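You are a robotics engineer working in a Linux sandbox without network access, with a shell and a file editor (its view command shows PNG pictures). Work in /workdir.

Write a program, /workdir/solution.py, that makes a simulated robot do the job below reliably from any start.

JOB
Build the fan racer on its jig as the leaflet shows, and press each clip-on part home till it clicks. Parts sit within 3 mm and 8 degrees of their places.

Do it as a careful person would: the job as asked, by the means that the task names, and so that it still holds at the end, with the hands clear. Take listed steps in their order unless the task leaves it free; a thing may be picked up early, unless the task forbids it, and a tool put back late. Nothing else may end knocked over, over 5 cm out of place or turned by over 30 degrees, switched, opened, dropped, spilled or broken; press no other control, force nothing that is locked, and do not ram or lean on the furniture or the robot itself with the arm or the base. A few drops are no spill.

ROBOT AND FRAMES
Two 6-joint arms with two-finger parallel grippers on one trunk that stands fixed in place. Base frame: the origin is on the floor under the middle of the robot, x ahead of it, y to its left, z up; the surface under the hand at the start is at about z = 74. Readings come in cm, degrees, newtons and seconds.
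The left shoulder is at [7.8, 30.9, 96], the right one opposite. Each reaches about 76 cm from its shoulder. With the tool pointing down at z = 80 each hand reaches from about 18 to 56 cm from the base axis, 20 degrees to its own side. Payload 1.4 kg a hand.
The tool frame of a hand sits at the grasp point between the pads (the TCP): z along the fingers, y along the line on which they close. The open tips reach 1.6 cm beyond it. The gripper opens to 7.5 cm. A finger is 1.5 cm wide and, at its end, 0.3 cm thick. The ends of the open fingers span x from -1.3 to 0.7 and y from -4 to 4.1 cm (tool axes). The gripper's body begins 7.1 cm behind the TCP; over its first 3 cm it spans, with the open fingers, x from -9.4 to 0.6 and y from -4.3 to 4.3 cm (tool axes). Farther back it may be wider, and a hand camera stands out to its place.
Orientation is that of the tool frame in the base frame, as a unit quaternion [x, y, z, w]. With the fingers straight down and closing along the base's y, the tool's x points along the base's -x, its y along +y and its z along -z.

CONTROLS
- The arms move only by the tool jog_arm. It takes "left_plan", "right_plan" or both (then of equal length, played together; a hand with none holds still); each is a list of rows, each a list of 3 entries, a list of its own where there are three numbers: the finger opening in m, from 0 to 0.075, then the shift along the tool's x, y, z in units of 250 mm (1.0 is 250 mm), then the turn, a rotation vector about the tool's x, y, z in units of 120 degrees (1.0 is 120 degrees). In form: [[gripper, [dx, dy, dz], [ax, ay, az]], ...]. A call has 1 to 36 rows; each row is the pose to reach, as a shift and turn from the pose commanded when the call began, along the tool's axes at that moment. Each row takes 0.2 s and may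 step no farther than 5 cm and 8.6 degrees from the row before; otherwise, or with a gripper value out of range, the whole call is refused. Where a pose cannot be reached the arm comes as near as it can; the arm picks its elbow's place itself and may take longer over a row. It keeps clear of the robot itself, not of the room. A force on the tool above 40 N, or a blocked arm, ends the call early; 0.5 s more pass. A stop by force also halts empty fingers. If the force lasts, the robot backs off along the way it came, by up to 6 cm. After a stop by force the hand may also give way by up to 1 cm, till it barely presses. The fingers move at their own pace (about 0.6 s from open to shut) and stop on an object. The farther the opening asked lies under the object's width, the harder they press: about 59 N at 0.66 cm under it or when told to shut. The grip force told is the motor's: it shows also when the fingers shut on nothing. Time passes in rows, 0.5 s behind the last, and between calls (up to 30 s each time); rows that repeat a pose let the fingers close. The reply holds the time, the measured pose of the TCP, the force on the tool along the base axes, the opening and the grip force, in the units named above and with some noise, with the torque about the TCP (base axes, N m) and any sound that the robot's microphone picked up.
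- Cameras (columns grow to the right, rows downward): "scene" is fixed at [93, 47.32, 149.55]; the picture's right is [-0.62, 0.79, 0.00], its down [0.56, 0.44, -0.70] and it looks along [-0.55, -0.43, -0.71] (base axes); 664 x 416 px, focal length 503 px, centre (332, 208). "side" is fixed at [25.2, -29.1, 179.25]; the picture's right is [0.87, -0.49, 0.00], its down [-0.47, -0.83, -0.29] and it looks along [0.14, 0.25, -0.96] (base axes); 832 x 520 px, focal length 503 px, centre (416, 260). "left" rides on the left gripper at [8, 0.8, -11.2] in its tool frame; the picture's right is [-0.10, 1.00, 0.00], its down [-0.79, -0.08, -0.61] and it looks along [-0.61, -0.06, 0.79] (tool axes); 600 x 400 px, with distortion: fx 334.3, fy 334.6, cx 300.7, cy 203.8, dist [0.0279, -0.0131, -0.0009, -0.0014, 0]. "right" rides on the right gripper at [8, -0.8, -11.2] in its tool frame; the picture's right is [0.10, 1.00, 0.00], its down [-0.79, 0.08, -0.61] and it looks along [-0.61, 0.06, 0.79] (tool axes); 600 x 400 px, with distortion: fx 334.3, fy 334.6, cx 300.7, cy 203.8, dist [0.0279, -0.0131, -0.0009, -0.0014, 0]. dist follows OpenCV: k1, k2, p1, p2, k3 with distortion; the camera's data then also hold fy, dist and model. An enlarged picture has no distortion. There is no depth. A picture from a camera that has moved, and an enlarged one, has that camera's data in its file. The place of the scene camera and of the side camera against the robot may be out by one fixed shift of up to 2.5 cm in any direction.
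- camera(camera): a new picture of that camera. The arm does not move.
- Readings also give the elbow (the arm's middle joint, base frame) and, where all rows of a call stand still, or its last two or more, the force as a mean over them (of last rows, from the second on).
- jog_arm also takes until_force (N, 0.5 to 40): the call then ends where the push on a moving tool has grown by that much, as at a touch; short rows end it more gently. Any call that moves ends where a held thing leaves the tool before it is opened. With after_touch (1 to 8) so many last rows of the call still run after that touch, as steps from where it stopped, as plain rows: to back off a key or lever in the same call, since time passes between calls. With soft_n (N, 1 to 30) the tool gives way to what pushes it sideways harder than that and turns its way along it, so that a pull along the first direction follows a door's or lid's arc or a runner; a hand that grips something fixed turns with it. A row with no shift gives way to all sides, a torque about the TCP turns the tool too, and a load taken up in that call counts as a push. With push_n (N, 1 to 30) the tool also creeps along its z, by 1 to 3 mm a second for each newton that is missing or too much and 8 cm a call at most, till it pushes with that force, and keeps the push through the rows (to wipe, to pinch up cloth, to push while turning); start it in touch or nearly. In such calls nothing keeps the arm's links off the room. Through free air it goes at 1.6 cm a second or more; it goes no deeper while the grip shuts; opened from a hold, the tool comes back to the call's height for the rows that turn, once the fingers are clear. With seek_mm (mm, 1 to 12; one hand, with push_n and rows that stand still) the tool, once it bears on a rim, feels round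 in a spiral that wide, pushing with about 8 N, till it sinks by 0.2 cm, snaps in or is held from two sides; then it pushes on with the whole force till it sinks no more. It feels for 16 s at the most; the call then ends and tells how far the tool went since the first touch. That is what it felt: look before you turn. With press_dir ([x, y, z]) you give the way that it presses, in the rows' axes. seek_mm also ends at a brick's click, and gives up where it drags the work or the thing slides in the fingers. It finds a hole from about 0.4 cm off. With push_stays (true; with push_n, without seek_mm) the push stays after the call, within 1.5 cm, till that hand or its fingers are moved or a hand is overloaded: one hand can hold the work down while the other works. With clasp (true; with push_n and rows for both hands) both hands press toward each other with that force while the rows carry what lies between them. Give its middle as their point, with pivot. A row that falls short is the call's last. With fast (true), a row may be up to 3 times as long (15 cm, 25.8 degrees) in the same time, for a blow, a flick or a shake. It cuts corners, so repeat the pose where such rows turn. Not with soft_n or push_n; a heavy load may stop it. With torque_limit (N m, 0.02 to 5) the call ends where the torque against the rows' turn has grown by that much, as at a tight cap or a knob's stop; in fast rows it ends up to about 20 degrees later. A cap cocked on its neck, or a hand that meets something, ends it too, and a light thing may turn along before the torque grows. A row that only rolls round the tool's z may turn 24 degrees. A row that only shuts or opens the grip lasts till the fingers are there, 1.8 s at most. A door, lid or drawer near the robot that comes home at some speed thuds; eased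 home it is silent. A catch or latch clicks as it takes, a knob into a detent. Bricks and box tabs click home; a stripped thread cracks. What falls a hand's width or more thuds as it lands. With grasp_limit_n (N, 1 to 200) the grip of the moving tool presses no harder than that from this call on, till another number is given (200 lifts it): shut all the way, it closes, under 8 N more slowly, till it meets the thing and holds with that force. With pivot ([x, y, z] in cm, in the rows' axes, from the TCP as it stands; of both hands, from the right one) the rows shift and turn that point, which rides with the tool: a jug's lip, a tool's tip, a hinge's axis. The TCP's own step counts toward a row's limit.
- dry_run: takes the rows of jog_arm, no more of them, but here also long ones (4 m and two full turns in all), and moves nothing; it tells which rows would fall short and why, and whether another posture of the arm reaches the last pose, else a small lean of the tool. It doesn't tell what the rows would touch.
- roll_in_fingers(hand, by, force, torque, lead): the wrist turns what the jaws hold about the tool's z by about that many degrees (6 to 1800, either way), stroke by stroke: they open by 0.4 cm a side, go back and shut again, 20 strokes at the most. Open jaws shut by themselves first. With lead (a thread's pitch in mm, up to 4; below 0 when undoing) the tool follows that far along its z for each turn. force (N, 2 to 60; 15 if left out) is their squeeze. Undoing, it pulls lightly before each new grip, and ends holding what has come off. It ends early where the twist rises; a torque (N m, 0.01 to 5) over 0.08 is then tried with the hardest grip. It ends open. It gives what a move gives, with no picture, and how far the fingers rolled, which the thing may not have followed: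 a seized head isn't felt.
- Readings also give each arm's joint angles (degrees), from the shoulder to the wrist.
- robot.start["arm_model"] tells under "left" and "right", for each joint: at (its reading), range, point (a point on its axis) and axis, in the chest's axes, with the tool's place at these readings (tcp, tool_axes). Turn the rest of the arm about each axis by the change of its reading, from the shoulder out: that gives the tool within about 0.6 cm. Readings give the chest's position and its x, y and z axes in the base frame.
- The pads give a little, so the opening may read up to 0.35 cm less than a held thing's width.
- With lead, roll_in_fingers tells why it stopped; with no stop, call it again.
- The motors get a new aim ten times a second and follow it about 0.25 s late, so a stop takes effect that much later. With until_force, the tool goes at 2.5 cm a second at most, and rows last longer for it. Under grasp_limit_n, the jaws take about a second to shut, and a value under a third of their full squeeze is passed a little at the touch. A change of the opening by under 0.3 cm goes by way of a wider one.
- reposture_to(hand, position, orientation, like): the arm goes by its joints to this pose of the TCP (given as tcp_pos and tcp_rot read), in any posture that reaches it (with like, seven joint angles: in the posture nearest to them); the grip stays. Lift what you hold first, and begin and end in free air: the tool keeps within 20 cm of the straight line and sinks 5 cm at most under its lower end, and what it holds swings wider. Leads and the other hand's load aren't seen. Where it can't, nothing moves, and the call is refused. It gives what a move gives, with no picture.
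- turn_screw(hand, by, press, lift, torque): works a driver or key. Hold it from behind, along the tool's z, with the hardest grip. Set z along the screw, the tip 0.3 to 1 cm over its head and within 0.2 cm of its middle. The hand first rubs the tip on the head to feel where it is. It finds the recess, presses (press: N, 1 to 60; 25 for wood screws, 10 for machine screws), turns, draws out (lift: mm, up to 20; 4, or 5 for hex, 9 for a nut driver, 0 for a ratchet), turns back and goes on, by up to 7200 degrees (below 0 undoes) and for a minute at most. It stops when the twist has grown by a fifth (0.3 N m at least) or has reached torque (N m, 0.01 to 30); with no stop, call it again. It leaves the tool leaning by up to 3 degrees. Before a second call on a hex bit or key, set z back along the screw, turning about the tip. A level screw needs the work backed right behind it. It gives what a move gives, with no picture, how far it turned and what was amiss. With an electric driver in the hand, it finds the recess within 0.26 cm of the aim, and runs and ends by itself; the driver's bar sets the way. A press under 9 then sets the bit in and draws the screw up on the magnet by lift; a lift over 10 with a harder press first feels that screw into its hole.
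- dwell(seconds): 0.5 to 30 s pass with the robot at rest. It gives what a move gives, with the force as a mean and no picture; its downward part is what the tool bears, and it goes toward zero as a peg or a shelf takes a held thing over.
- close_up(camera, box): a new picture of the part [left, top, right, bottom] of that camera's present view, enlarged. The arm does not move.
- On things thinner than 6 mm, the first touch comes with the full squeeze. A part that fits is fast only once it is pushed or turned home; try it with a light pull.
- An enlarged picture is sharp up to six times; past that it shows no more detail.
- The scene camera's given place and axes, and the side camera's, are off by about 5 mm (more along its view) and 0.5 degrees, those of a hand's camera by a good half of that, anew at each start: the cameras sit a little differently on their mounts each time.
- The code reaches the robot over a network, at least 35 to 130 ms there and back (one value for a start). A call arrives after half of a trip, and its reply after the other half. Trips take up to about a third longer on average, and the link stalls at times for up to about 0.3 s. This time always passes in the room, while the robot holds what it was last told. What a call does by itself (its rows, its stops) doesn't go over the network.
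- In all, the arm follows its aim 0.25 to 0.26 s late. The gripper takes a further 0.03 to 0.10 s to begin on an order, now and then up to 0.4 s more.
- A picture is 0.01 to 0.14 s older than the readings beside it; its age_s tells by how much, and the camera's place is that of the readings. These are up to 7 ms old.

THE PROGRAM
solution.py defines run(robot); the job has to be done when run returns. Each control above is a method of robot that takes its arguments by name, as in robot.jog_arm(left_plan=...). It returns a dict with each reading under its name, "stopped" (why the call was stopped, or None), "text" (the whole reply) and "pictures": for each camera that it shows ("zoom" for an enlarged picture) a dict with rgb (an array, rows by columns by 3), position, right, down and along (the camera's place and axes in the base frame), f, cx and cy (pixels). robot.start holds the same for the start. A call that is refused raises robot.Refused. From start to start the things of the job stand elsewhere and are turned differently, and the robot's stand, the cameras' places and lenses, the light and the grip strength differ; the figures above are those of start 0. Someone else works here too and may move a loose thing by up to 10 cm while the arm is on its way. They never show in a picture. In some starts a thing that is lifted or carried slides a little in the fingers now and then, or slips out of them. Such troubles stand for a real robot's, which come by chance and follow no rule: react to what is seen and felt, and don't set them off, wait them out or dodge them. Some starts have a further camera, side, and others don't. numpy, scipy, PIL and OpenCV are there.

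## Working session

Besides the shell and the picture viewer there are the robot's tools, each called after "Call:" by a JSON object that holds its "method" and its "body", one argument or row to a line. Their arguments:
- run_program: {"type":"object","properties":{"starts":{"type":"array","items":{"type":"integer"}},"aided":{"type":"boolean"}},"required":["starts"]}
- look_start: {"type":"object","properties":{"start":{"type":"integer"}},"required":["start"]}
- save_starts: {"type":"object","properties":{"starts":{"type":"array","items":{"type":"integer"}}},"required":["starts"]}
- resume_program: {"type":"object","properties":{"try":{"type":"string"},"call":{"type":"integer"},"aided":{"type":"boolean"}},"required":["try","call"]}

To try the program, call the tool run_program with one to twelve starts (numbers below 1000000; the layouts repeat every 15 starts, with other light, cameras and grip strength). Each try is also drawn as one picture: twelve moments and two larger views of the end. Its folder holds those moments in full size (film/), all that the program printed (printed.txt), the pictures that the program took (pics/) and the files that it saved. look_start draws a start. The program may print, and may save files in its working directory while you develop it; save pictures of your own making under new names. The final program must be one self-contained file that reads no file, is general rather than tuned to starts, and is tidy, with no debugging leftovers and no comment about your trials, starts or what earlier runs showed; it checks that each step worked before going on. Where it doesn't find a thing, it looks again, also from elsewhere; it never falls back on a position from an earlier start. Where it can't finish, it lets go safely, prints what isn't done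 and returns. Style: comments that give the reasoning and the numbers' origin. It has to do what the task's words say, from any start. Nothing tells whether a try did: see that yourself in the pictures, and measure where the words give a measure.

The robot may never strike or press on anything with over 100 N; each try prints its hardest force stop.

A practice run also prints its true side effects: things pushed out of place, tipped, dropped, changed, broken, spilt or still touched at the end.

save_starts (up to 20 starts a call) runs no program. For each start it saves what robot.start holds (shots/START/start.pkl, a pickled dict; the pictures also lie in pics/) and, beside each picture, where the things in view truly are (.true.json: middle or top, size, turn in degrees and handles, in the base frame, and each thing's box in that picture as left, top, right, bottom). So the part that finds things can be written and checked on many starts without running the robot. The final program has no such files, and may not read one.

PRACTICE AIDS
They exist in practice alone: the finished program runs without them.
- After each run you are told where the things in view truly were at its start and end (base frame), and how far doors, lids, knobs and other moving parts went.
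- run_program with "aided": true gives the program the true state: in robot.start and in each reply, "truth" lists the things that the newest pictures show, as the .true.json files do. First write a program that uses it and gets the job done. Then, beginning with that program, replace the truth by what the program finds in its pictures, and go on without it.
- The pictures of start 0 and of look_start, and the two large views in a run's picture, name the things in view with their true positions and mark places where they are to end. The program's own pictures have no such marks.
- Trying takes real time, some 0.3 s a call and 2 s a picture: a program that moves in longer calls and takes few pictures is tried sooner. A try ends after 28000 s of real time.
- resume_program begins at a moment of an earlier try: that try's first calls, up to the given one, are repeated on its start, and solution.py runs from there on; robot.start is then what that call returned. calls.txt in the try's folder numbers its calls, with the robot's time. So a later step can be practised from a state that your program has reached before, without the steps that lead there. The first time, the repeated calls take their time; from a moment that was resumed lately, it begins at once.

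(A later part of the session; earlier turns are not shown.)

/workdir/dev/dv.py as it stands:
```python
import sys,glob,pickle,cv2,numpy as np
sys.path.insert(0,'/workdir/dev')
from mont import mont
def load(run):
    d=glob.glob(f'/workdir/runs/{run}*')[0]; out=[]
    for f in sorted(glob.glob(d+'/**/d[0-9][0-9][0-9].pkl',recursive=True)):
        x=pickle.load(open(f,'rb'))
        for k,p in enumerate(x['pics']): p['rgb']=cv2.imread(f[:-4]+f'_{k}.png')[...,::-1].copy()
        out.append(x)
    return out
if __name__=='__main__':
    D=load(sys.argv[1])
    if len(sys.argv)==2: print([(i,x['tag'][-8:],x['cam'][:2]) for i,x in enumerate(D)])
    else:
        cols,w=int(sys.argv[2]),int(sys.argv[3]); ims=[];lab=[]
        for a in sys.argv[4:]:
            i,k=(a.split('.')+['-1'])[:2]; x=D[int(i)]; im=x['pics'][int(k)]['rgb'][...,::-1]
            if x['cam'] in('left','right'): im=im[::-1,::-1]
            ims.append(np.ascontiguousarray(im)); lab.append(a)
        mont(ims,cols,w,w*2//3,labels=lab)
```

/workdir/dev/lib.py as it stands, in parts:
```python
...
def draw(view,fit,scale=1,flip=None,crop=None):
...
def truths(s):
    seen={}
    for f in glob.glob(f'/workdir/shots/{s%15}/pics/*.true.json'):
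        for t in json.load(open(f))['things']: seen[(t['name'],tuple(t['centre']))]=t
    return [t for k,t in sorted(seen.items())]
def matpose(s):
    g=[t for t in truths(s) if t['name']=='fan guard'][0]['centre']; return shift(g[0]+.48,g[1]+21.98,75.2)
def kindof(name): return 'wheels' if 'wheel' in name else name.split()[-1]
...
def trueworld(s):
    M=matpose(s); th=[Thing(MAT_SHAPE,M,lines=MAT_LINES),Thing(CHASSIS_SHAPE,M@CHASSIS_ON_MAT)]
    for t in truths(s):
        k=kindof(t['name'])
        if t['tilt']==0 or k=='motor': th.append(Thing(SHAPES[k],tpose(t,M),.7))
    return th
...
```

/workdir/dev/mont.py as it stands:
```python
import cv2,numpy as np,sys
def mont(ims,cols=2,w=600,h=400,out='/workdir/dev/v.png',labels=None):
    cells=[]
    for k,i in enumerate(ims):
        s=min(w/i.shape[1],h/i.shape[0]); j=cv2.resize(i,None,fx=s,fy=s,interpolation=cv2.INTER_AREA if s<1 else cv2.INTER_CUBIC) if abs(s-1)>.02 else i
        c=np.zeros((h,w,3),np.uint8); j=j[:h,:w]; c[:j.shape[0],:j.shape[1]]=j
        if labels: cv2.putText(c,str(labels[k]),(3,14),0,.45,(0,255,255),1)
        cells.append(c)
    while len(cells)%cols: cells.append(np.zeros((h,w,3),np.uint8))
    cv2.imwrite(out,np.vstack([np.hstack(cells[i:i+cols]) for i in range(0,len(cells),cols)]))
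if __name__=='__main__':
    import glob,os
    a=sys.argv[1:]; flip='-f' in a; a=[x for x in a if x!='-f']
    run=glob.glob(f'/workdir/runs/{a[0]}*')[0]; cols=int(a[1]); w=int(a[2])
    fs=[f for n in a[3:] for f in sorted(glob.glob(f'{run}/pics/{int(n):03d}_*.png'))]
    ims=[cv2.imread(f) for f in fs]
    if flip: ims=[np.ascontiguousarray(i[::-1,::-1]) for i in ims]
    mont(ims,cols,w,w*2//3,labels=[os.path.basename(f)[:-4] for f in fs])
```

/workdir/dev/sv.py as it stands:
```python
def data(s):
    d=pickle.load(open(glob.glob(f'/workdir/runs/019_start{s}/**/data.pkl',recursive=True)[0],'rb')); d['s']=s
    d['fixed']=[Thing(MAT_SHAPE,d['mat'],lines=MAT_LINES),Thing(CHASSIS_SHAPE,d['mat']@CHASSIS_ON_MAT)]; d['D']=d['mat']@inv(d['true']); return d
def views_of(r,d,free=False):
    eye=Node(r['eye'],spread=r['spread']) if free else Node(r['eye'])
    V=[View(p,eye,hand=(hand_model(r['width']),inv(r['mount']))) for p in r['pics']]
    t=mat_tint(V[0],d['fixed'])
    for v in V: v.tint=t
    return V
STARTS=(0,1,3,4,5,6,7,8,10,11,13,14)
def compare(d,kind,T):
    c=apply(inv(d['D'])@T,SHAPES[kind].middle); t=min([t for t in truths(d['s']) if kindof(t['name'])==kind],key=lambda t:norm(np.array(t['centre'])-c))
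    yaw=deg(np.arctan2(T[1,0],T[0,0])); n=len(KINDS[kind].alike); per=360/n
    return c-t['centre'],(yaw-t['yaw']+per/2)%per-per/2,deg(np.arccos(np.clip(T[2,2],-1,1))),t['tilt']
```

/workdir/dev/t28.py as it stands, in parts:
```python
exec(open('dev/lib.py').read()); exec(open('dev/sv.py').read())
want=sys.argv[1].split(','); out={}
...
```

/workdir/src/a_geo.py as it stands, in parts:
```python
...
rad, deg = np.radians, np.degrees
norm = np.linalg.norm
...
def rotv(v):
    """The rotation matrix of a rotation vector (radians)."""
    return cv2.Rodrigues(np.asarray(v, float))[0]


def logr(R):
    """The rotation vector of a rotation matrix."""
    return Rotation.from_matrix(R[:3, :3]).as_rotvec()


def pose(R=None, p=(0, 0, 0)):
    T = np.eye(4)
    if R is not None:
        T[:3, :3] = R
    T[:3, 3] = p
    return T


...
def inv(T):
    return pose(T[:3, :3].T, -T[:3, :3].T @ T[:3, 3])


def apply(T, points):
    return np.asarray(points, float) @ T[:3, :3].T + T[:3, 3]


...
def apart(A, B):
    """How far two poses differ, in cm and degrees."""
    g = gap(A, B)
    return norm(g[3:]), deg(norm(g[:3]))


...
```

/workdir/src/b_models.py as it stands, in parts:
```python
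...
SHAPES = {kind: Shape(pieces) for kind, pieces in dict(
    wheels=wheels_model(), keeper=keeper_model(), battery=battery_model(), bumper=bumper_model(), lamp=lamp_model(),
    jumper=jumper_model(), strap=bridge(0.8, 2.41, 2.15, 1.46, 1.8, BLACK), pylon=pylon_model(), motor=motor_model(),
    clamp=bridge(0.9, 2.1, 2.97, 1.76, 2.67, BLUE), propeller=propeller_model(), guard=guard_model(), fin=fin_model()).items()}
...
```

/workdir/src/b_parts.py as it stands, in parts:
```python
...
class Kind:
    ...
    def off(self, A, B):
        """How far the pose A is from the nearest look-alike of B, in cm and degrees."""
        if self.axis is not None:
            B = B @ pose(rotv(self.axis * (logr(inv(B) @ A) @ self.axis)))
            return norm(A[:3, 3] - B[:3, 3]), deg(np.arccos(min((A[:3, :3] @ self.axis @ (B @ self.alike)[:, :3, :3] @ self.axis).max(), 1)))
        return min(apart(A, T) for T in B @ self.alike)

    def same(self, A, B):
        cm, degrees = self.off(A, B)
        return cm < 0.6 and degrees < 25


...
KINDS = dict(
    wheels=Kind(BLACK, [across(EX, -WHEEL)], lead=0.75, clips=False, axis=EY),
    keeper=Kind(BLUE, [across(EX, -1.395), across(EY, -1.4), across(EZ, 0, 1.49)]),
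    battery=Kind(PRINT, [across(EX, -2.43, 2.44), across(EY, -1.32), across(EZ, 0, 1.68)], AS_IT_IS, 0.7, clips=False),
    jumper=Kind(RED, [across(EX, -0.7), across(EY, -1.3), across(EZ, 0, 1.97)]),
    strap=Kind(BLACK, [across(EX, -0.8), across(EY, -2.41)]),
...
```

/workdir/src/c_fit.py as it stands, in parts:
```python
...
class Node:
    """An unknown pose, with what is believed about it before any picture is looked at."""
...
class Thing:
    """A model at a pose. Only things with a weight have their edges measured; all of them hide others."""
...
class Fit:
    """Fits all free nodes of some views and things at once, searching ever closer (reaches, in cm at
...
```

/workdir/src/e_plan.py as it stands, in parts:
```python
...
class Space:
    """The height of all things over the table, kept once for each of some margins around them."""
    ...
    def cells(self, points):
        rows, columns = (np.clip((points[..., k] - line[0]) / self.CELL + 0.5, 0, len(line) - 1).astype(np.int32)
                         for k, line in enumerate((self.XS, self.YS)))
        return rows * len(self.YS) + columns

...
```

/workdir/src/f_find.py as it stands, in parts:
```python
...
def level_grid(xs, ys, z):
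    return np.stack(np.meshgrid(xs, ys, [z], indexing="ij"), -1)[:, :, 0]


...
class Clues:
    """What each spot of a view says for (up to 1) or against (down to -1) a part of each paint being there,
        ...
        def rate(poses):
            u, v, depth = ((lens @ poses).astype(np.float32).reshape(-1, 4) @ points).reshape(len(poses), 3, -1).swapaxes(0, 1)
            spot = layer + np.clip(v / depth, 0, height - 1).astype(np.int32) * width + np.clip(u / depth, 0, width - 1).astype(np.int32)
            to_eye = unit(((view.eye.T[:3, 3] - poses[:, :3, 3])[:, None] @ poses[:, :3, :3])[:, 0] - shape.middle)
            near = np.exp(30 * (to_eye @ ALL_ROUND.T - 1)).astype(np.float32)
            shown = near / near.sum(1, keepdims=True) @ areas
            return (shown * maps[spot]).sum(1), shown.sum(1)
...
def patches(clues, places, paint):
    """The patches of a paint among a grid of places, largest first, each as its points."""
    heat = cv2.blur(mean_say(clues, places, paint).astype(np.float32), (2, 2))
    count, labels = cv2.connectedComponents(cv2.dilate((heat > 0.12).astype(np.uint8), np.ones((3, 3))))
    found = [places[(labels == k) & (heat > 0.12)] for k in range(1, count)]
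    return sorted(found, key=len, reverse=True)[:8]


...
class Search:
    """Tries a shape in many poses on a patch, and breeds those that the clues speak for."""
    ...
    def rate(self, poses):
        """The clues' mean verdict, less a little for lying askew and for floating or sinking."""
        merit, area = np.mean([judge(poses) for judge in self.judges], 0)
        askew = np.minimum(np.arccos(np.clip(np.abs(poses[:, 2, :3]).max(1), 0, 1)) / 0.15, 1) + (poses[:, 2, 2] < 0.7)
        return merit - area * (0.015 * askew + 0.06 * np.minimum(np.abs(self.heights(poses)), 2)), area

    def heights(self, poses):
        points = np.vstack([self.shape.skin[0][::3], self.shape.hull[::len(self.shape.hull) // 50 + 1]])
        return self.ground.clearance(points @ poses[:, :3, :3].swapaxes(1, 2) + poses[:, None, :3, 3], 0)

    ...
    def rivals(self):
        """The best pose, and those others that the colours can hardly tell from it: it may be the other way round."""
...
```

View /workdir/start0/pics/000_scene.png

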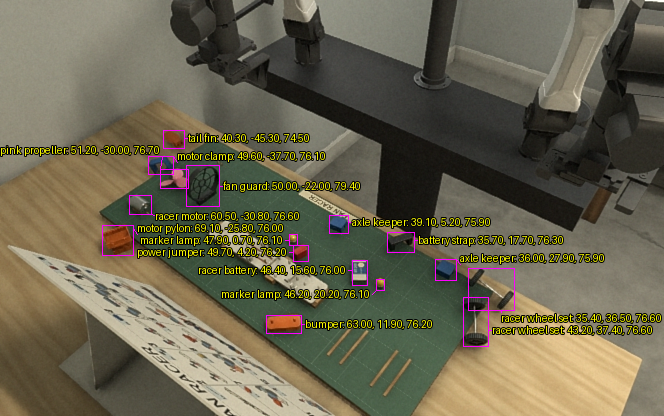

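View /workdir/dev/leaf1.png

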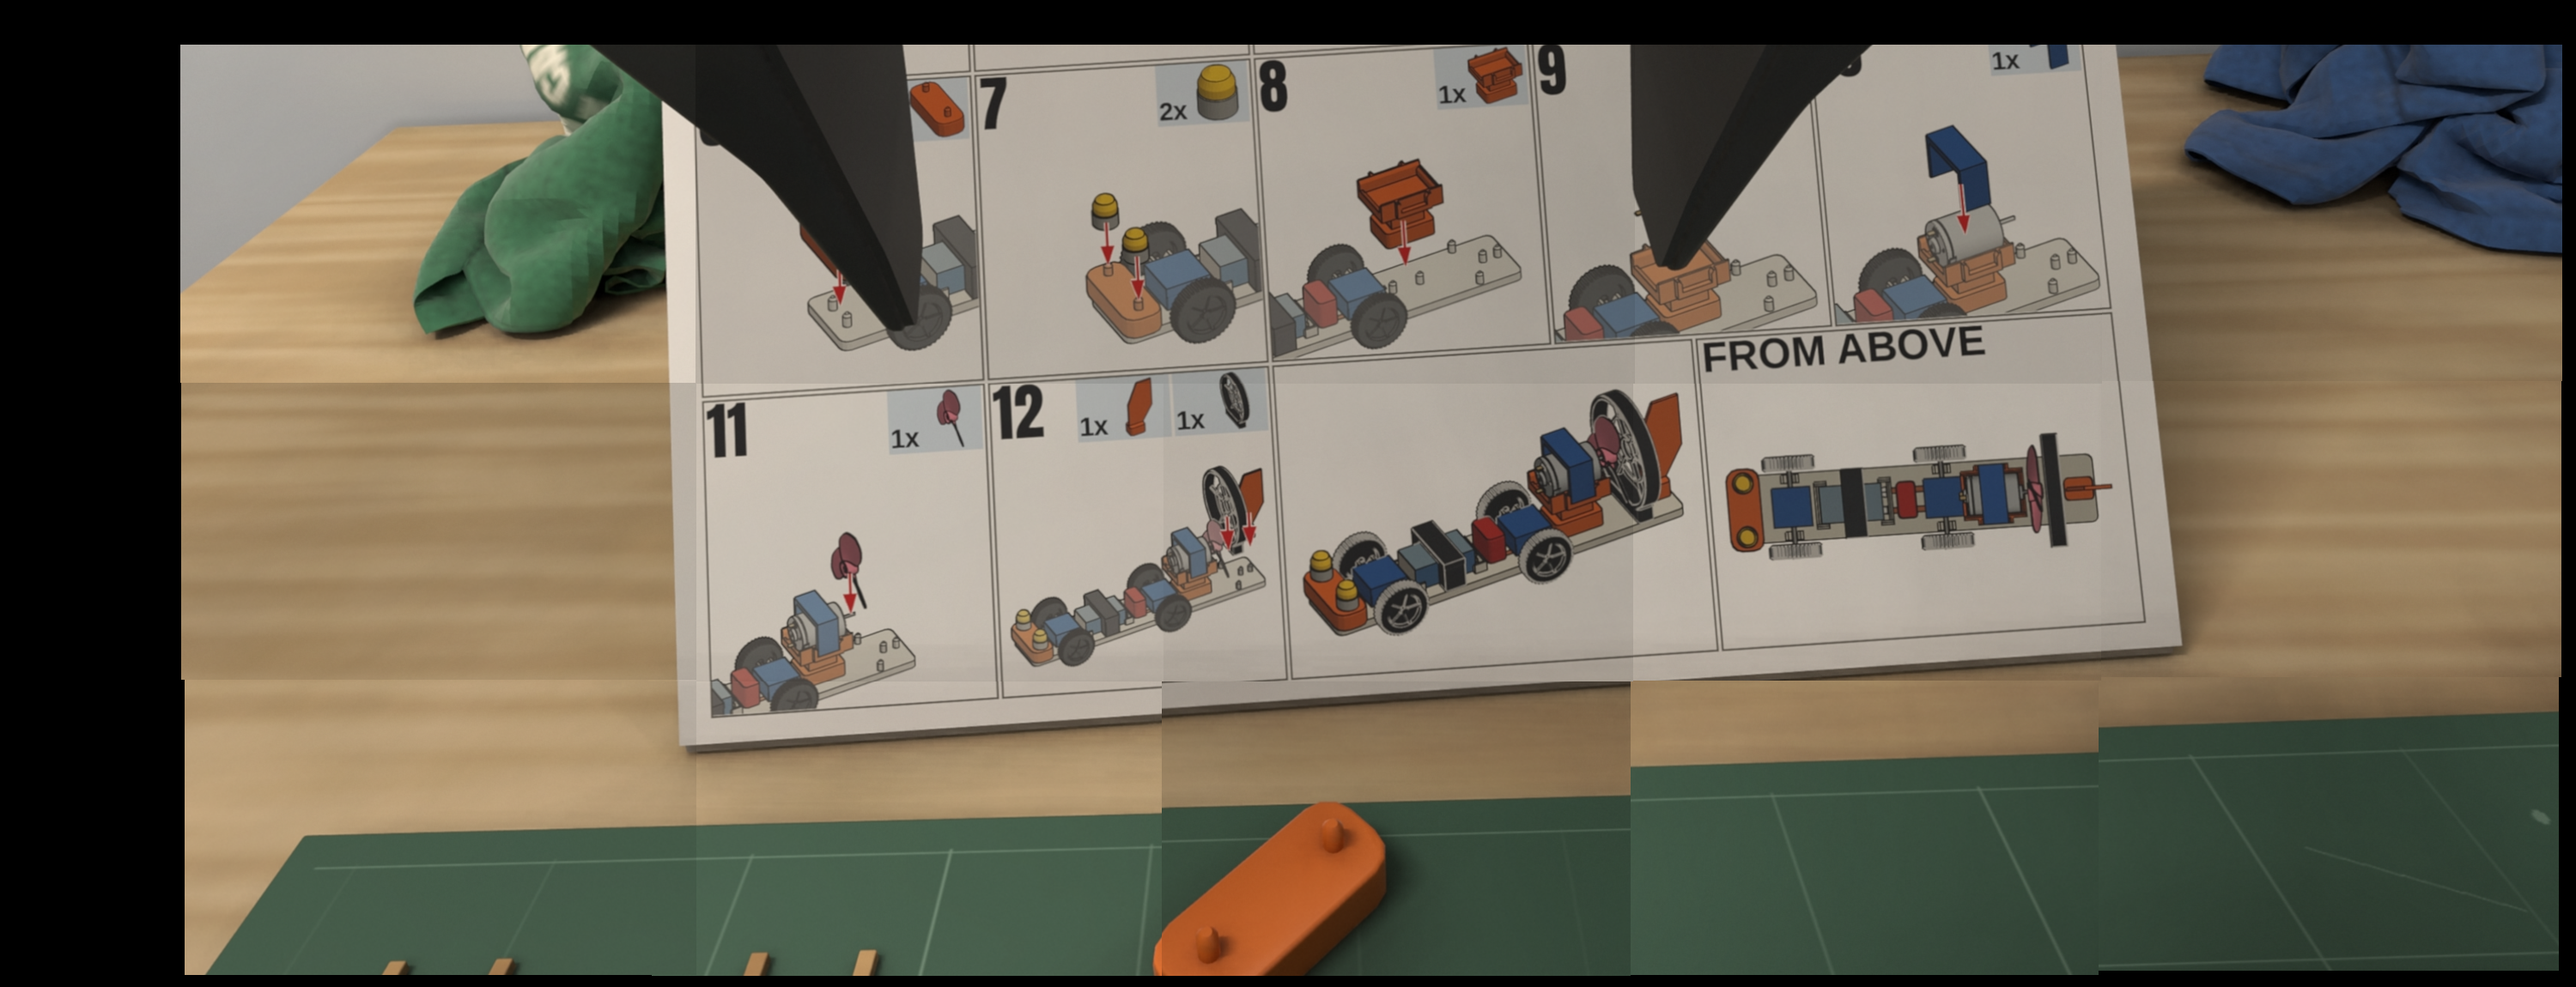

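View /workdir/dev/leaf2.png

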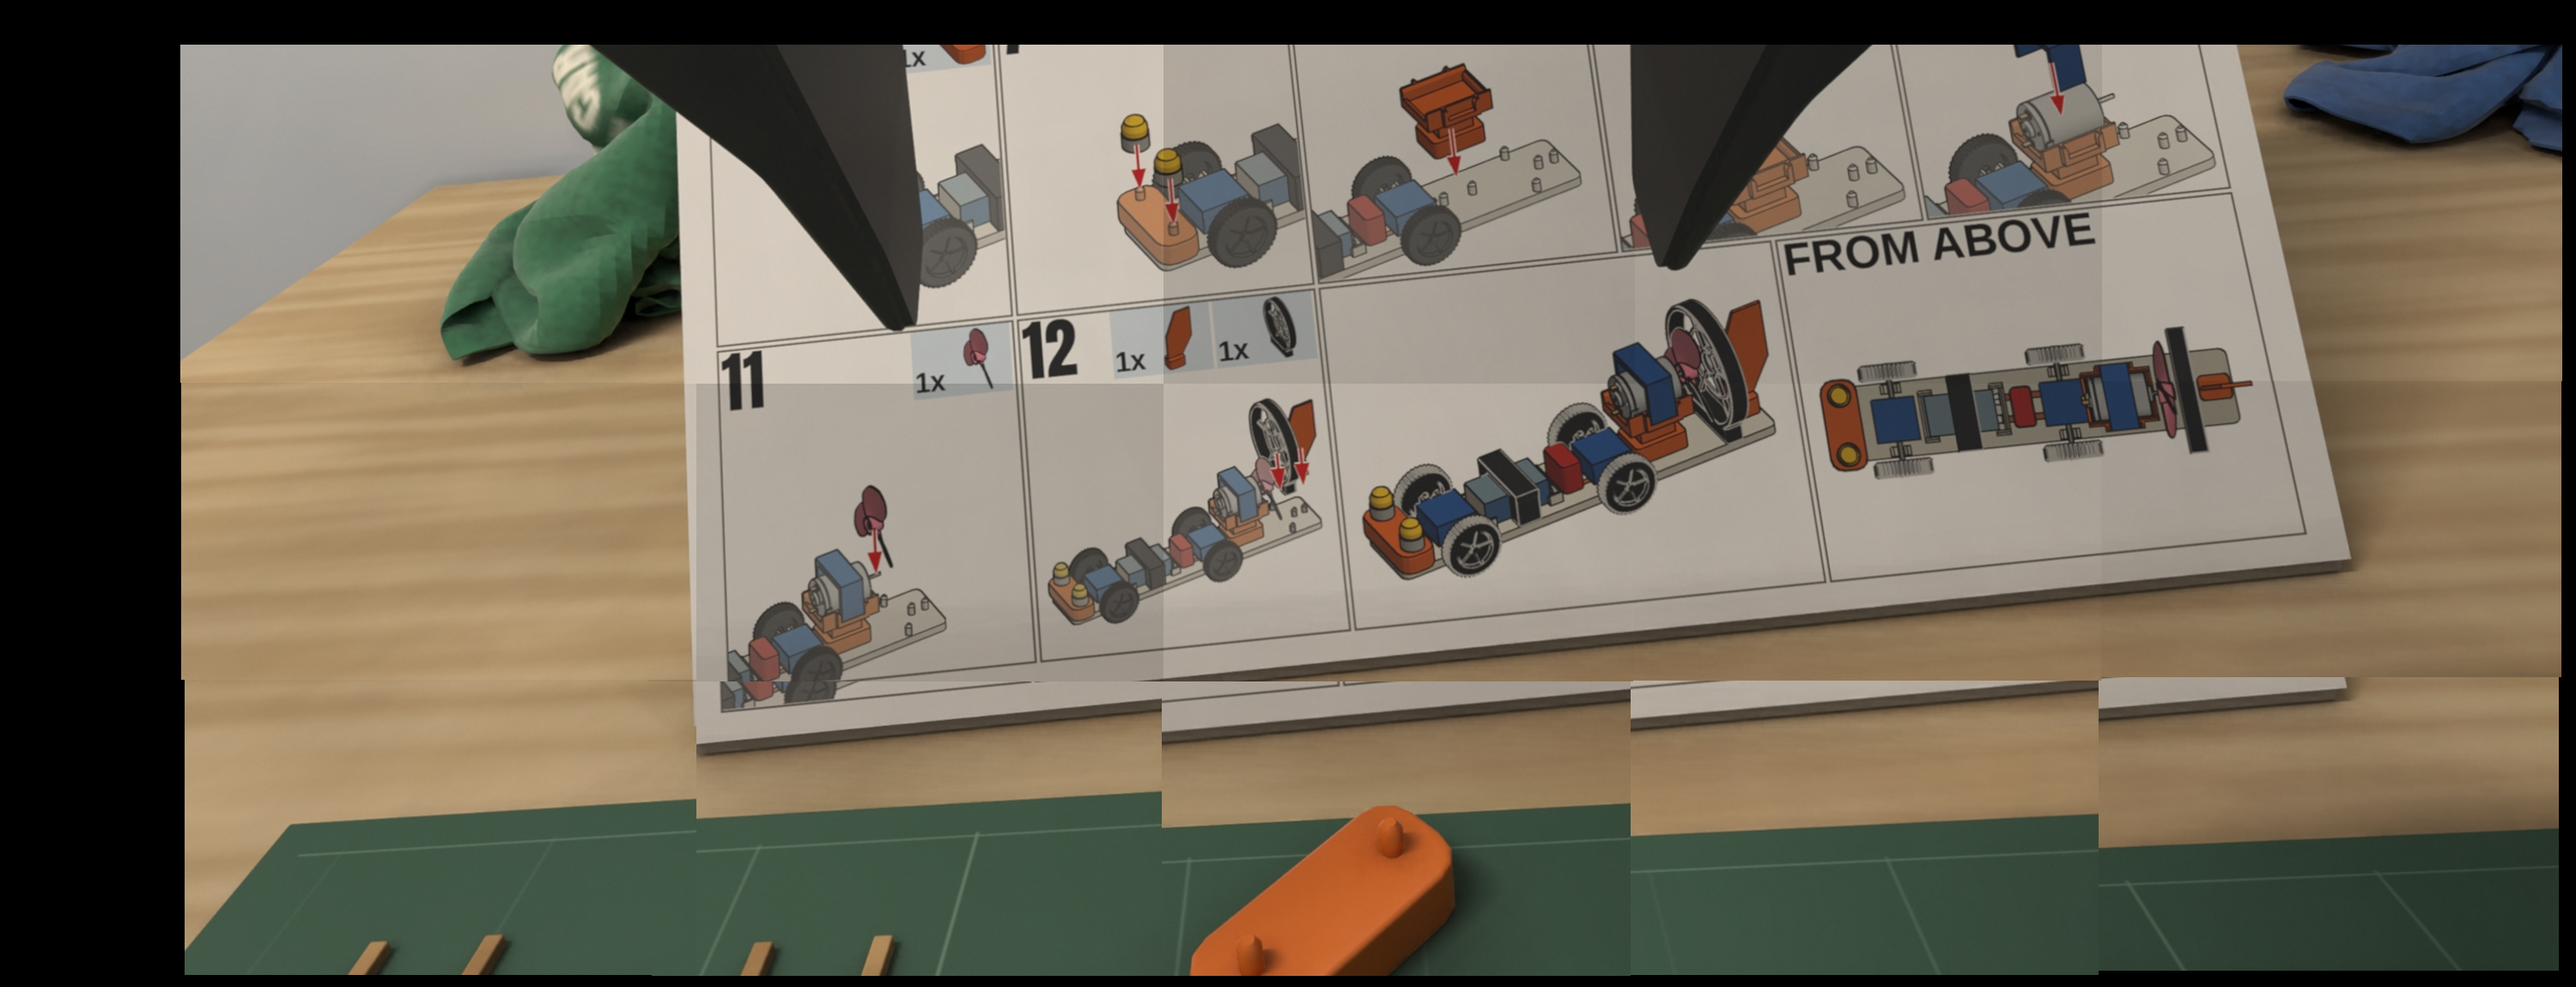

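```bash
cd /workdir && cat > dev/t29.py <<'EOF'
exec(open('dev/lib.py').read())
for s in range(15):
    M=matpose(s); print('L',s,M[:2,3].round(1))
    print('   ','; '.join('%s %.0f,%.0f y%.0f t%d'%(kindof(t['name'])[:5],t['centre'][0]-M[0,3],t['centre'][1]-M[1,3],t['yaw'],t['tilt']) for t in truths(s) if kindof(t['name']) not in('guard','motor','propeller')))
EOF
python3 dev/t29.py; ls runs | tail -20; cat runs/018_start9/printed.txt | head -80
```

```text
L 0 [50.5 -0. ]
    keepe -14,28 y4 t0; keepe -11,5 y-171 t0; strap -15,18 y-119 t0; bumpe 13,12 y43 t0; lamp -4,20 y-173 t0; lamp -3,1 y125 t0; clamp -1,-38 y34 t17; pylon 19,-26 y158 t0; jumpe -1,4 y-106 t0; batte -4,16 y-143 t0; wheel -15,37 y177 t11; wheel -7,37 y122 t11; fin -10,-45 y179 t96
L 1 [45.5 -5. ]
    keepe -17,18 y-147 t26; keepe 12,8 y-67 t0; strap -11,-27 y61 t0; bumpe -3,7 y173 t0; lamp -13,-4 y-40 t0; lamp 14,31 y23 t0; clamp 6,-16 y-121 t0; pylon -0,-39 y49 t20; jumpe 14,-16 y170 t0; batte -13,-21 y73 t0; wheel -11,27 y153 t0; wheel -8,42 y161 t55; fin -1,-12 y106 t0
L 2 [45.5 -0. ]
    keepe -7,30 y-76 t0; keepe -2,32 y29 t0; strap -2,5 y155 t0; bumpe -18,16 y-10 t0; lamp -14,9 y-170 t0; lamp -1,38 y-167 t0; clamp -13,-1 y43 t0; pylon 13,4 y97 t0; jumpe 12,-4 y67 t0; batte -14,-19 y-121 t0; wheel -7,40 y179 t11; wheel 8,38 y127 t11; fin 15,-34 y-92 t0
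L 3 [55.5 -0. ]
    keepe -12,29 y-5 t0; keepe -4,1 y11 t0; strap -15,-8 y77 t18; bumpe 0,39 y90 t32; lamp -17,31 y-95 t0; lamp 11,35 y-70 t0; clamp -17,-20 y102 t17; pylon 5,-17 y5 t0; jumpe 14,2 y150 t0; batte -15,-0 y-173 t0; wheel -14,39 y176 t11; wheel -5,16 y-167 t0; fin -9,-12 y-11 t0
L 4 [ 45.5 -10. ]
    keepe -14,-2 y-159 t0; keepe -6,21 y167 t0; strap -4,15 y29 t0; bumpe -6,9 y96 t0; lamp 10,13 y-154 t0; lamp 11,39 y19 t0; clamp -13,-17 y-57 t0; pylon 14,-8 y-156 t0; jumpe -10,-40 y152 t90; batte -8,-2 y-65 t0; wheel -2,37 y30 t11; wheel 12,26 y-128 t0; fin -13,-32 y-44 t0
L 5 [50.5  5. ]
    keepe -18,17 y76 t28; keepe -17,11 y-138 t31; strap -6,-31 y32 t0; bumpe -13,39 y106 t23; lamp -2,-6 y-36 t0; lamp 9,10 y-97 t0; clamp -13,-9 y-58 t0; pylon -9,-22 y132 t0; jumpe 13,-11 y-126 t0; batte -2,15 y106 t0; wheel -6,4 y37 t0; wheel 2,36 y-98 t0; fin 17,-27 y-140 t0
L 6 [ 45.5 -10. ]
    keepe -1,38 y-129 t32; keepe 1,19 y112 t0; strap 14,-14 y77 t0; bumpe -17,27 y-95 t22; lamp -15,-11 y-133 t0; lamp 15,1 y-23 t0; clamp -2,-1 y176 t0; pylon -16,-24 y-149 t0; jumpe -15,-31 y152 t0; batte -17,2 y117 t25; wheel -10,40 y82 t0; wheel -8,32 y10 t0; fin -8,1 y133 t0
L 7 [50.5 -0. ]
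    keepe -9,15 y-117 t0; keepe 0,30 y-141 t0; strap -14,-1 y-67 t0; bumpe -7,29 y-146 t0; lamp 7,16 y9 t0; lamp 13,27 y-70 t0; clamp -17,-33 y-104 t17; pylon -2,8 y154 t0; jumpe -8,-39 y164 t90; batte -14,18 y96 t0; wheel -0,39 y149 t11; wheel 15,35 y83 t11; fin -2,-2 y-74 t0
L 8 [45.5 -0. ]
    keepe -13,15 y-39 t0; keepe -6,39 y-34 t20; strap -10,-22 y-152 t0; bumpe 2,38 y-90 t36; lamp -5,27 y170 t0; lamp 13,17 y-177 t0; clamp -5,-17 y141 t0; pylon -12,-36 y36 t0; jumpe -4,-7 y37 t0; batte -3,9 y-21 t0; wheel -15,33 y95 t11; wheel 12,11 y110 t0; fin -13,-10 y49 t0
L 9 [45.5 -5. ]
    keepe -17,37 y147 t23; keepe 14,-7 y139 t0; strap -16,8 y-117 t18; bumpe -15,16 y-34 t0; lamp 8,26 y-30 t0; lamp 12,34 y-81 t0; clamp 5,-15 y89 t0; pylon 13,-23 y-36 t0; jumpe -5,-27 y-130 t0; batte -11,-5 y-94 t0; wheel 2,39 y163 t11; wheel 13,13 y-40 t0; fin -15,-15 y-46 t0
L 10 [50.5  5. ]
    keepe -14,-2 y153 t0; keepe -6,25 y157 t0; strap -18,32 y-177 t90; bumpe 2,36 y10 t0; lamp -14,11 y112 t0; lamp 14,-4 y42 t0; clamp 14,3 y106 t0; pylon -14,-16 y32 t0; jumpe -18,-23 y-27 t90; batte 8,-19 y-100 t0; wheel -4,40 y-151 t16; wheel 7,34 y-171 t0; fin -4,-39 y162 t0
L 11 [ 55.5 -10. ]
    keepe -15,21 y81 t0; keepe 15,17 y174 t0; strap -12,-2 y176 t0; bumpe 1,36 y-128 t0; lamp -1,1 y165 t0; lamp 11,18 y-79 t0; clamp -16,-12 y51 t17; pylon -15,-35 y141 t0; jumpe -12,10 y3 t0; batte -9,36 y90 t0; wheel -6,21 y173 t0; wheel 14,37 y134 t11; fin -6,3 y100 t0
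L 12 [45.5  5. ]
    keepe -14,32 y23 t0; keepe 0,36 y5 t0; strap -4,16 y66 t0; bumpe -18,23 y8 t0; lamp 12,17 y158 t0; lamp 15,29 y-69 t0; clamp -6,-29 y-140 t0; pylon 15,-34 y103 t0; jumpe 3,-39 y-53 t0; batte -17,-19 y-37 t23; wheel -9,4 y142 t0; wheel 13,4 y33 t0; fin -7,-36 y16 t0
L 13 [45.5 -5. ]
    keepe -9,34 y179 t0; keepe 12,11 y28 t0; strap -2,10 y149 t0; bumpe -18,32 y13 t0; lamp -2,32 y113 t0; lamp 18,25 y-179 t0; clamp -10,-36 y-84 t0; pylon 20,-24 y-78 t74; jumpe -14,20 y-29 t0; batte -1,26 y-46 t0; wheel 4,33 y-123 t28; wheel 16,32 y89 t13; fin -6,-17 y-115 t0
L 14 [50.5 -5. ]
    keepe -17,2 y-177 t33; keepe -2,34 y-44 t0; strap -3,3 y160 t0; bumpe 6,40 y-64 t0; lamp 13,1 y4 t0; lamp 15,10 y20 t0; clamp -13,-31 y-21 t0; pylon 14,-39 y65 t23; jumpe -9,23 y120 t0; batte -11,14 y17 t0; wheel -9,35 y77 t0; wheel 12,19 y-72 t0; fin -10,-37 y-1 t0
017_start12
017_start2
017_start8
017_start9
018_start12
018_start2
018_start8
018_start9
019_start0
019_start1
019_start10
019_start11
019_start13
019_start14
019_start3
019_start4
019_start5
019_start6
019_start7
019_start8
layout 9
take pylon right cost 3.5 w 4.52 room 0.5 weak 1.6 tilt 18
  sup 0.51 0.46 0.33 off 0.06 width 4.44 F 58.0 moved [0.1 0.2] in hand 0.0,-0.2,0.0° -0.02,-0.03,-0.02
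  over: off 0.05 seen -0.0,-0.0,0.0° 0.02,0.04,0.90
  held [0.46 0.05 0.31 0.41 0.08 0.36]
  down [0. 0.] -0.3,-0.2,-0.0° 0.05,0.04,0.02
   [heard: snap t=39]
    F 4 -0.2,-0.1,-0.0° 0.02,0.06,-0.13 [-0. -2.  5.]
  pressed 4 0.41 -0.2,-0.1,0.1° 0.01,-0.02,-0.00 10
  END pylon 0.55 0.0,0.2,-0.1° -0.02,0.02,0.04 t 43.5 shot 11
take motor right cost 5.3 w 2.76 room 0.5 weak 2.5 tilt 0
  sup 0.39 0.39 0.37 off 0.03 width 2.64 F 58.4 moved [0.07 1.33] in hand 0.3,-1.2,0.4° -0.09,0.00,0.02
  over: off 0.01 seen -0.2,-0.3,-0.1° 0.08,0.12,1.18
  over: off 0.04 seen -0.2,-0.1,0.1° -0.03,0.01,1.17
  held [0.57 0.03 0.94 0.59 0.03 0.16]
tip z [ 0.44 -0.01 -0.17]
  down [0. 0.] -0.5,-0.2,-0.0° 0.05,-0.18,-0.30
    F 3 -0.6,-0.1,0.0° 0.03,-0.24,-0.37 [0. 0. 3.]
      seen 0.48 0.5,0.3,-0.4° 0.02,-0.13,-0.35 19
  pressed None 0.47 1.4,0.1,-0.3° 0.03,-0.12,-0.33 20
  END motor 0.47 2.3,-0.1,0.2° 0.05,-0.11,-0.30 t 84.9 shot 21
take clamp right cost 3.0 w 4.20 room 0.5 weak 1.4 tilt 6
  sup 0.58 0.65 0.61 off 0.12 width 4.14 F 58.0 moved [0.06 0.35] in hand 0.3,-0.4,0.1° 0.04,-0.02,0.14
  over: off 0.02 seen -0.2,0.3,0.1° 0.01,-0.08,1.22
  held [0.58 0.03 0.36 0.48 0.01 0.17]
   [heard: snap t=110]
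  down [0. 0.] 0.2,0.4,0.1° -0.03,0.10,0.16
   [heard: pop t=111]
    F 4 0.2,0.2,0.1° -0.01,0.13,0.10 [ 1. -0.  7.]
      seen 0.52 -0.1,-0.0,0.0° -0.03,0.02,0.17 28
  pressed 4 0.52 -0.1,-0.1,0.0° -0.03,0.01,0.18 29
  END clamp 0.65 -0.1,0.4,-0.0° -0.04,-0.00,0.18 t 115.5 shot 30
  view motor 0.6 1.4,0.2,0.1° 5.63,-0.20,4.43 31
  view clamp 0.79 0.2,-0.2,179.9° 5.59,-0.07,3.24 32
take guard right cost 4.4 w 1.18 room 0.5 weak 2.0 tilt 12
  sup 0.61 0.71 0.63 off 0.03 width 1.02 F 59.3 moved [0.11 0.37] in hand -0.2,0.1,-0.1° 0.01,-0.07,0.07
  set down 0.65 0.0,-0.0,0.1° 0.02,-0.04,0.01
take propeller right cost 7.3 w 5.50 room 0.5 weak 2.0 tilt 36
  sup 0.68 0.66 0.55 off 0.12 width 5.4 F 58.3 moved [0.05 0.13] in hand -0.0,0.2,-0.0° 0.01,0.02,0.15
  over: off 0.01 seen 0.2,0.3,0.0° -0.07,0.04,1.21
  held [0.23 0.08 0.4  0.26 0.02 0.25]
  down [0. 0.] 0.3,0.4,-0.3° 0.00,0.14,0.23
    F 3 -0.1,-0.2,0.2° 0.02,0.31,-0.27 [-2. -1.  2.]
      seen 0.25 -0.3,-0.2,0.2° -0.02,0.26,-0.25 44
    F 5 -1.5,-1.4,1.6° -0.12,0.04,-1.35 [ 0. -2.  3.]
      seen 0.23 -1.2,-1.9,1.4° -0.16,-0.04,-1.35 45
  pressed 5 0.24 -1.1,-2.0,1.3° -0.15,-0.03,-1.36 46
  END propeller 0.02 -1.9,-2.7,4.3° -0.27,-0.13,-1.44 t 181.2 shot 47
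  view motor 0.4 1.3,-0.6,-0.6° 5.55,-0.25,4.38 48
  view propeller 0.06 -83.5,55.1,-77.9° 6.59,0.03,4.40 49
```

```bash
cd /workdir && python3 - <<'EOF'
import re
p='src/b_parts.py'; s=open(p).read()
s=s.replace('''        if self.axis is not None:
            B = B @ pose(rotv(self.axis * (logr(inv(B) @ A) @ self.axis)))
            return norm(A[:3, 3] - B[:3, 3]), deg(np.arccos(min((A[:3, :3] @ self.axis @ (B @ self.alike)[:, :3, :3] @ self.axis).max(), 1)))
        return min(apart(A, T) for T in B @ self.alike)
''','''        between = (inv(A) @ B @ self.alike)[:, :3, :3]
        cosine = (np.trace(between, axis1=1, axis2=2) - 1) / 2 if self.axis is None else between @ self.axis @ self.axis
        return norm(A[:3, 3] - B[:3, 3]), deg(np.arccos(np.clip(cosine.max(), -1, 1)))
''')
open(p,'w').write(s)
EOF
cat > dev/t30.py <<'EOF'
exec(open('dev/lib.py').read()); exec(open('dev/sv.py').read())
out=[]
for s in map(int,sys.argv[2:]):
    d=data(s); ground=Space([(t.shape,t.node.T) for t in d['fixed']])
    world=[Thing(t.shape,d['D']@t.node.T,0) for t in trueworld(s)[2:]]
    for a,b in zip(d['close'][::2],d['close'][1::2]):
        k=a['kind']
        if a['kind']!=b['kind']: continue
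        t0=time.time(); VA,VB=views_of(a,d),views_of(b,d); c=a['centre']; others=[t for t in world if norm(apply(t.node.T,t.shape.middle)-c)>1.2]
        C=[Clues(v,d['fixed'],others) for v in (VA[0],VB[0])]
        places=level_grid(c[0]+np.arange(-4,4,.5),c[1]+np.arange(-4,4,.5),0.); places[...,2]=ground.top.ravel()[ground.cells(places)]+1
        SS=[Search(k,C,p,ground,rng) for p in patches(C,places,KINDS[k].paint)]; SS=[S for S in SS if S.merit>0]
        if not SS: continue
        S=max(SS,key=lambda S:S.merit); R=[]
        for T in S.rivals():
            th=Thing(SHAPES[k],Node(T,.3,8)); f=Fit([VA[1],VB[1]],d['fixed']+others+[th],(.35,.18,.08)); m,ar=S.rate(th.node.T[None])
            e,y,t,tt=compare(d,k,th.node.T); ok=(abs(t-tt)<8 or k=='motor') and (abs(y)<15 or tt>60 or k=='lamp')
            R.append(dict(A=sum((m.agreed*m.trust).sum() for m in f.marks),N=sum(m.trust.sum() for m in f.marks),merit=m[0],area=ar[0],ok=ok,T=th.node.T,y=y,t=t,tt=tt,e=norm(e),h=S.heights(th.node.T[None])[0]))
        out.append((s,k,R,time.time()-t0))
pickle.dump(out,open(f'dev/riv{sys.argv[1]}.pkl','wb'))
EOF
(python3 dev/t30.py a 0 1 3 4 5 6 & python3 dev/t30.py b 7 8 10 11 13 14; wait)
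cat > dev/t31.py <<'EOF'
exec(open('dev/lib.py').read())
D=pickle.load(open('dev/riva.pkl','rb'))+pickle.load(open('dev/rivb.pkl','rb')); print('time',np.mean([x[3] for x in D]))
c,lam,up=map(float,sys.argv[1:4]); out={}
for s,k,R,_ in D:
    N=np.mean([r['N'] for r in R]); ar=np.mean([r['area'] for r in R])
    for r in R: r['S']=(r['A']-c*r['N'])/N+lam*r['merit']/ar+up*(r['T'][2,2]>.7 or k in('wheels','motor'))
    R.sort(key=lambda r:-r['S']); b=R[0]; o=[r for r in R if not KINDS[k].same(r['T'],b['T'])]
    out.setdefault(k,[]).append('%d:%s%.0f/%s'%(s,'' if b['ok'] else '!!',100*b['A']/b['N'],'%.0f'%(100*(b['S']-o[0]['S'])) if o else '-'))
for k,l in out.items(): print(k,' '.join(l))
EOF
python3 dev/t31.py 0.15 0.5 0.08
```

```text
time 0.19975849740645465
fin 0:66/43 3:58/24 4:76/41 5:63/34 6:61/32 7:70/38 8:62/24 10:65/35 11:63/36 13:71/33 14:65/30
clamp 0:69/- 3:59/- 4:78/- 5:65/- 6:59/- 7:50/40 8:78/- 11:59/57 13:72/- 14:70/-
motor 0:39/10 1:40/2 3:43/8 4:41/8 5:43/10 6:42/9 7:37/- 8:37/2 10:42/23 11:37/13 13:39/3 14:44/7
propeller 0:60/15 1:61/16 3:54/13 4:60/14 5:55/13 6:58/12 7:54/10 8:61/12 10:63/16 11:61/15 13:49/10 14:60/14
pylon 0:60/11 1:!!17/0 3:47/6 4:63/14 5:58/7 6:58/9 7:54/10 8:59/13 11:63/10 13:39/19 14:!!20/4
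guard 0:48/4 1:46/3 3:44/4 4:50/5 5:50/3 6:47/3 7:59/7 8:48/6 10:50/5 11:46/2 13:57/7 14:59/9
lamp 0:58/29 0:56/29 3:53/38 3:57/39 4:56/38 4:52/- 5:58/- 5:58/33 6:59/31 7:58/29 7:58/24 8:53/25 8:63/32 11:56/- 11:60/- 13:58/32 13:60/- 14:58/29 14:61/39
jumper 0:68/24 1:77/21 3:69/20 5:83/21 6:58/20 7:32/4 8:75/23 10:68/8 11:76/21 13:76/19 14:82/23
keeper 0:77/11 0:78/7 3:70/10 3:75/7 4:60/6 4:59/6 5:60/14 5:54/4 6:79/7 6:!!53/1 7:71/4 7:71/8 8:73/10 8:66/6 11:71/11 11:64/3 13:59/8 13:!!66/0 14:55/4 14:66/8
bumper 0:73/16 3:61/31 4:77/- 5:46/13 6:35/7 7:64/14 8:48/21 11:72/65 13:54/14 14:65/63
battery 0:59/- 1:63/- 3:54/- 4:56/- 5:58/- 6:44/28 7:60/- 8:64/- 11:53/24 13:53/- 14:54/-
strap 0:65/42 1:62/- 3:45/41 4:52/- 5:46/29 6:49/- 7:51/- 8:59/- 11:57/- 13:43/12 14:63/-
wheels 0:49/- 0:39/- 3:37/- 3:41/- 4:!!44/- 4:39/- 5:35/- 5:49/- 6:37/- 6:42/- 7:45/- 7:39/- 8:28/- 8:44/- 11:38/- 11:!!14/2 13:44/- 13:!!40/- 14:40/- 14:42/-
```

```bash
cd /workdir && cat > dev/t32.py <<'EOF'
exec(open('dev/lib.py').read()); exec(open('dev/sv.py').read())
D=pickle.load(open('dev/riva.pkl','rb'))+pickle.load(open('dev/rivb.pkl','rb')); ims=[]
for x in sys.argv[1:]:
    s,k,*n=x.split(':'); s=int(s); n=int(n[0]) if n else 0; d=data(s); R=[r for ss,kk,r,_ in D if ss==s and kk==k][n]; r=max(R,key=lambda r:(r['A']-.15*r['N']))
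    cl=[c for c in d['close'] if c['kind']==k][2*n:2*n+2]; V=[views_of(c,d)[1] for c in cl]; th=Thing(SHAPES[k],Node(r['T'],.1,2)); f=Fit(V,d['fixed']+[th],(.08,))
    print(x,r['y'],r['t'],r['tt'],r['e'],r['h'],r['merit']/r['area'])
    ims+=[draw(v,f) for v in V]
mont(ims,4,480,320)
EOF
python3 dev/t32.py 1:pylon 14:pylon 1:motor 8:motor 11:guard 6:keeper:1
```

```text
1:pylon -5.748130938235192 8.70965482609868 20 0.45293659579542744 -0.8120332056210486 0.5695619276271514
14:pylon -6.8955541555401965 9.289801328707119 23 0.5124819447482447 -0.2601017904548968 0.5479301250271594
1:motor 90.7492236610608 3.933186175787029 90 0.1524580101640547 -0.06637237579285227 0.30159959255109065
8:motor 89.20684372631729 5.409188015844801 90 0.13479082932912884 -0.03655617836665215 0.3424486874113182
11:guard -0.017656143565488946 0.20070959204213945 0 0.02666413327073692 0.008609522226336708 0.3753132836890882
6:keeper:1 -81.84851871344028 31.739816175644073 32 0.08969256121671523 -0.012091565092575252 0.5359027034225495
```

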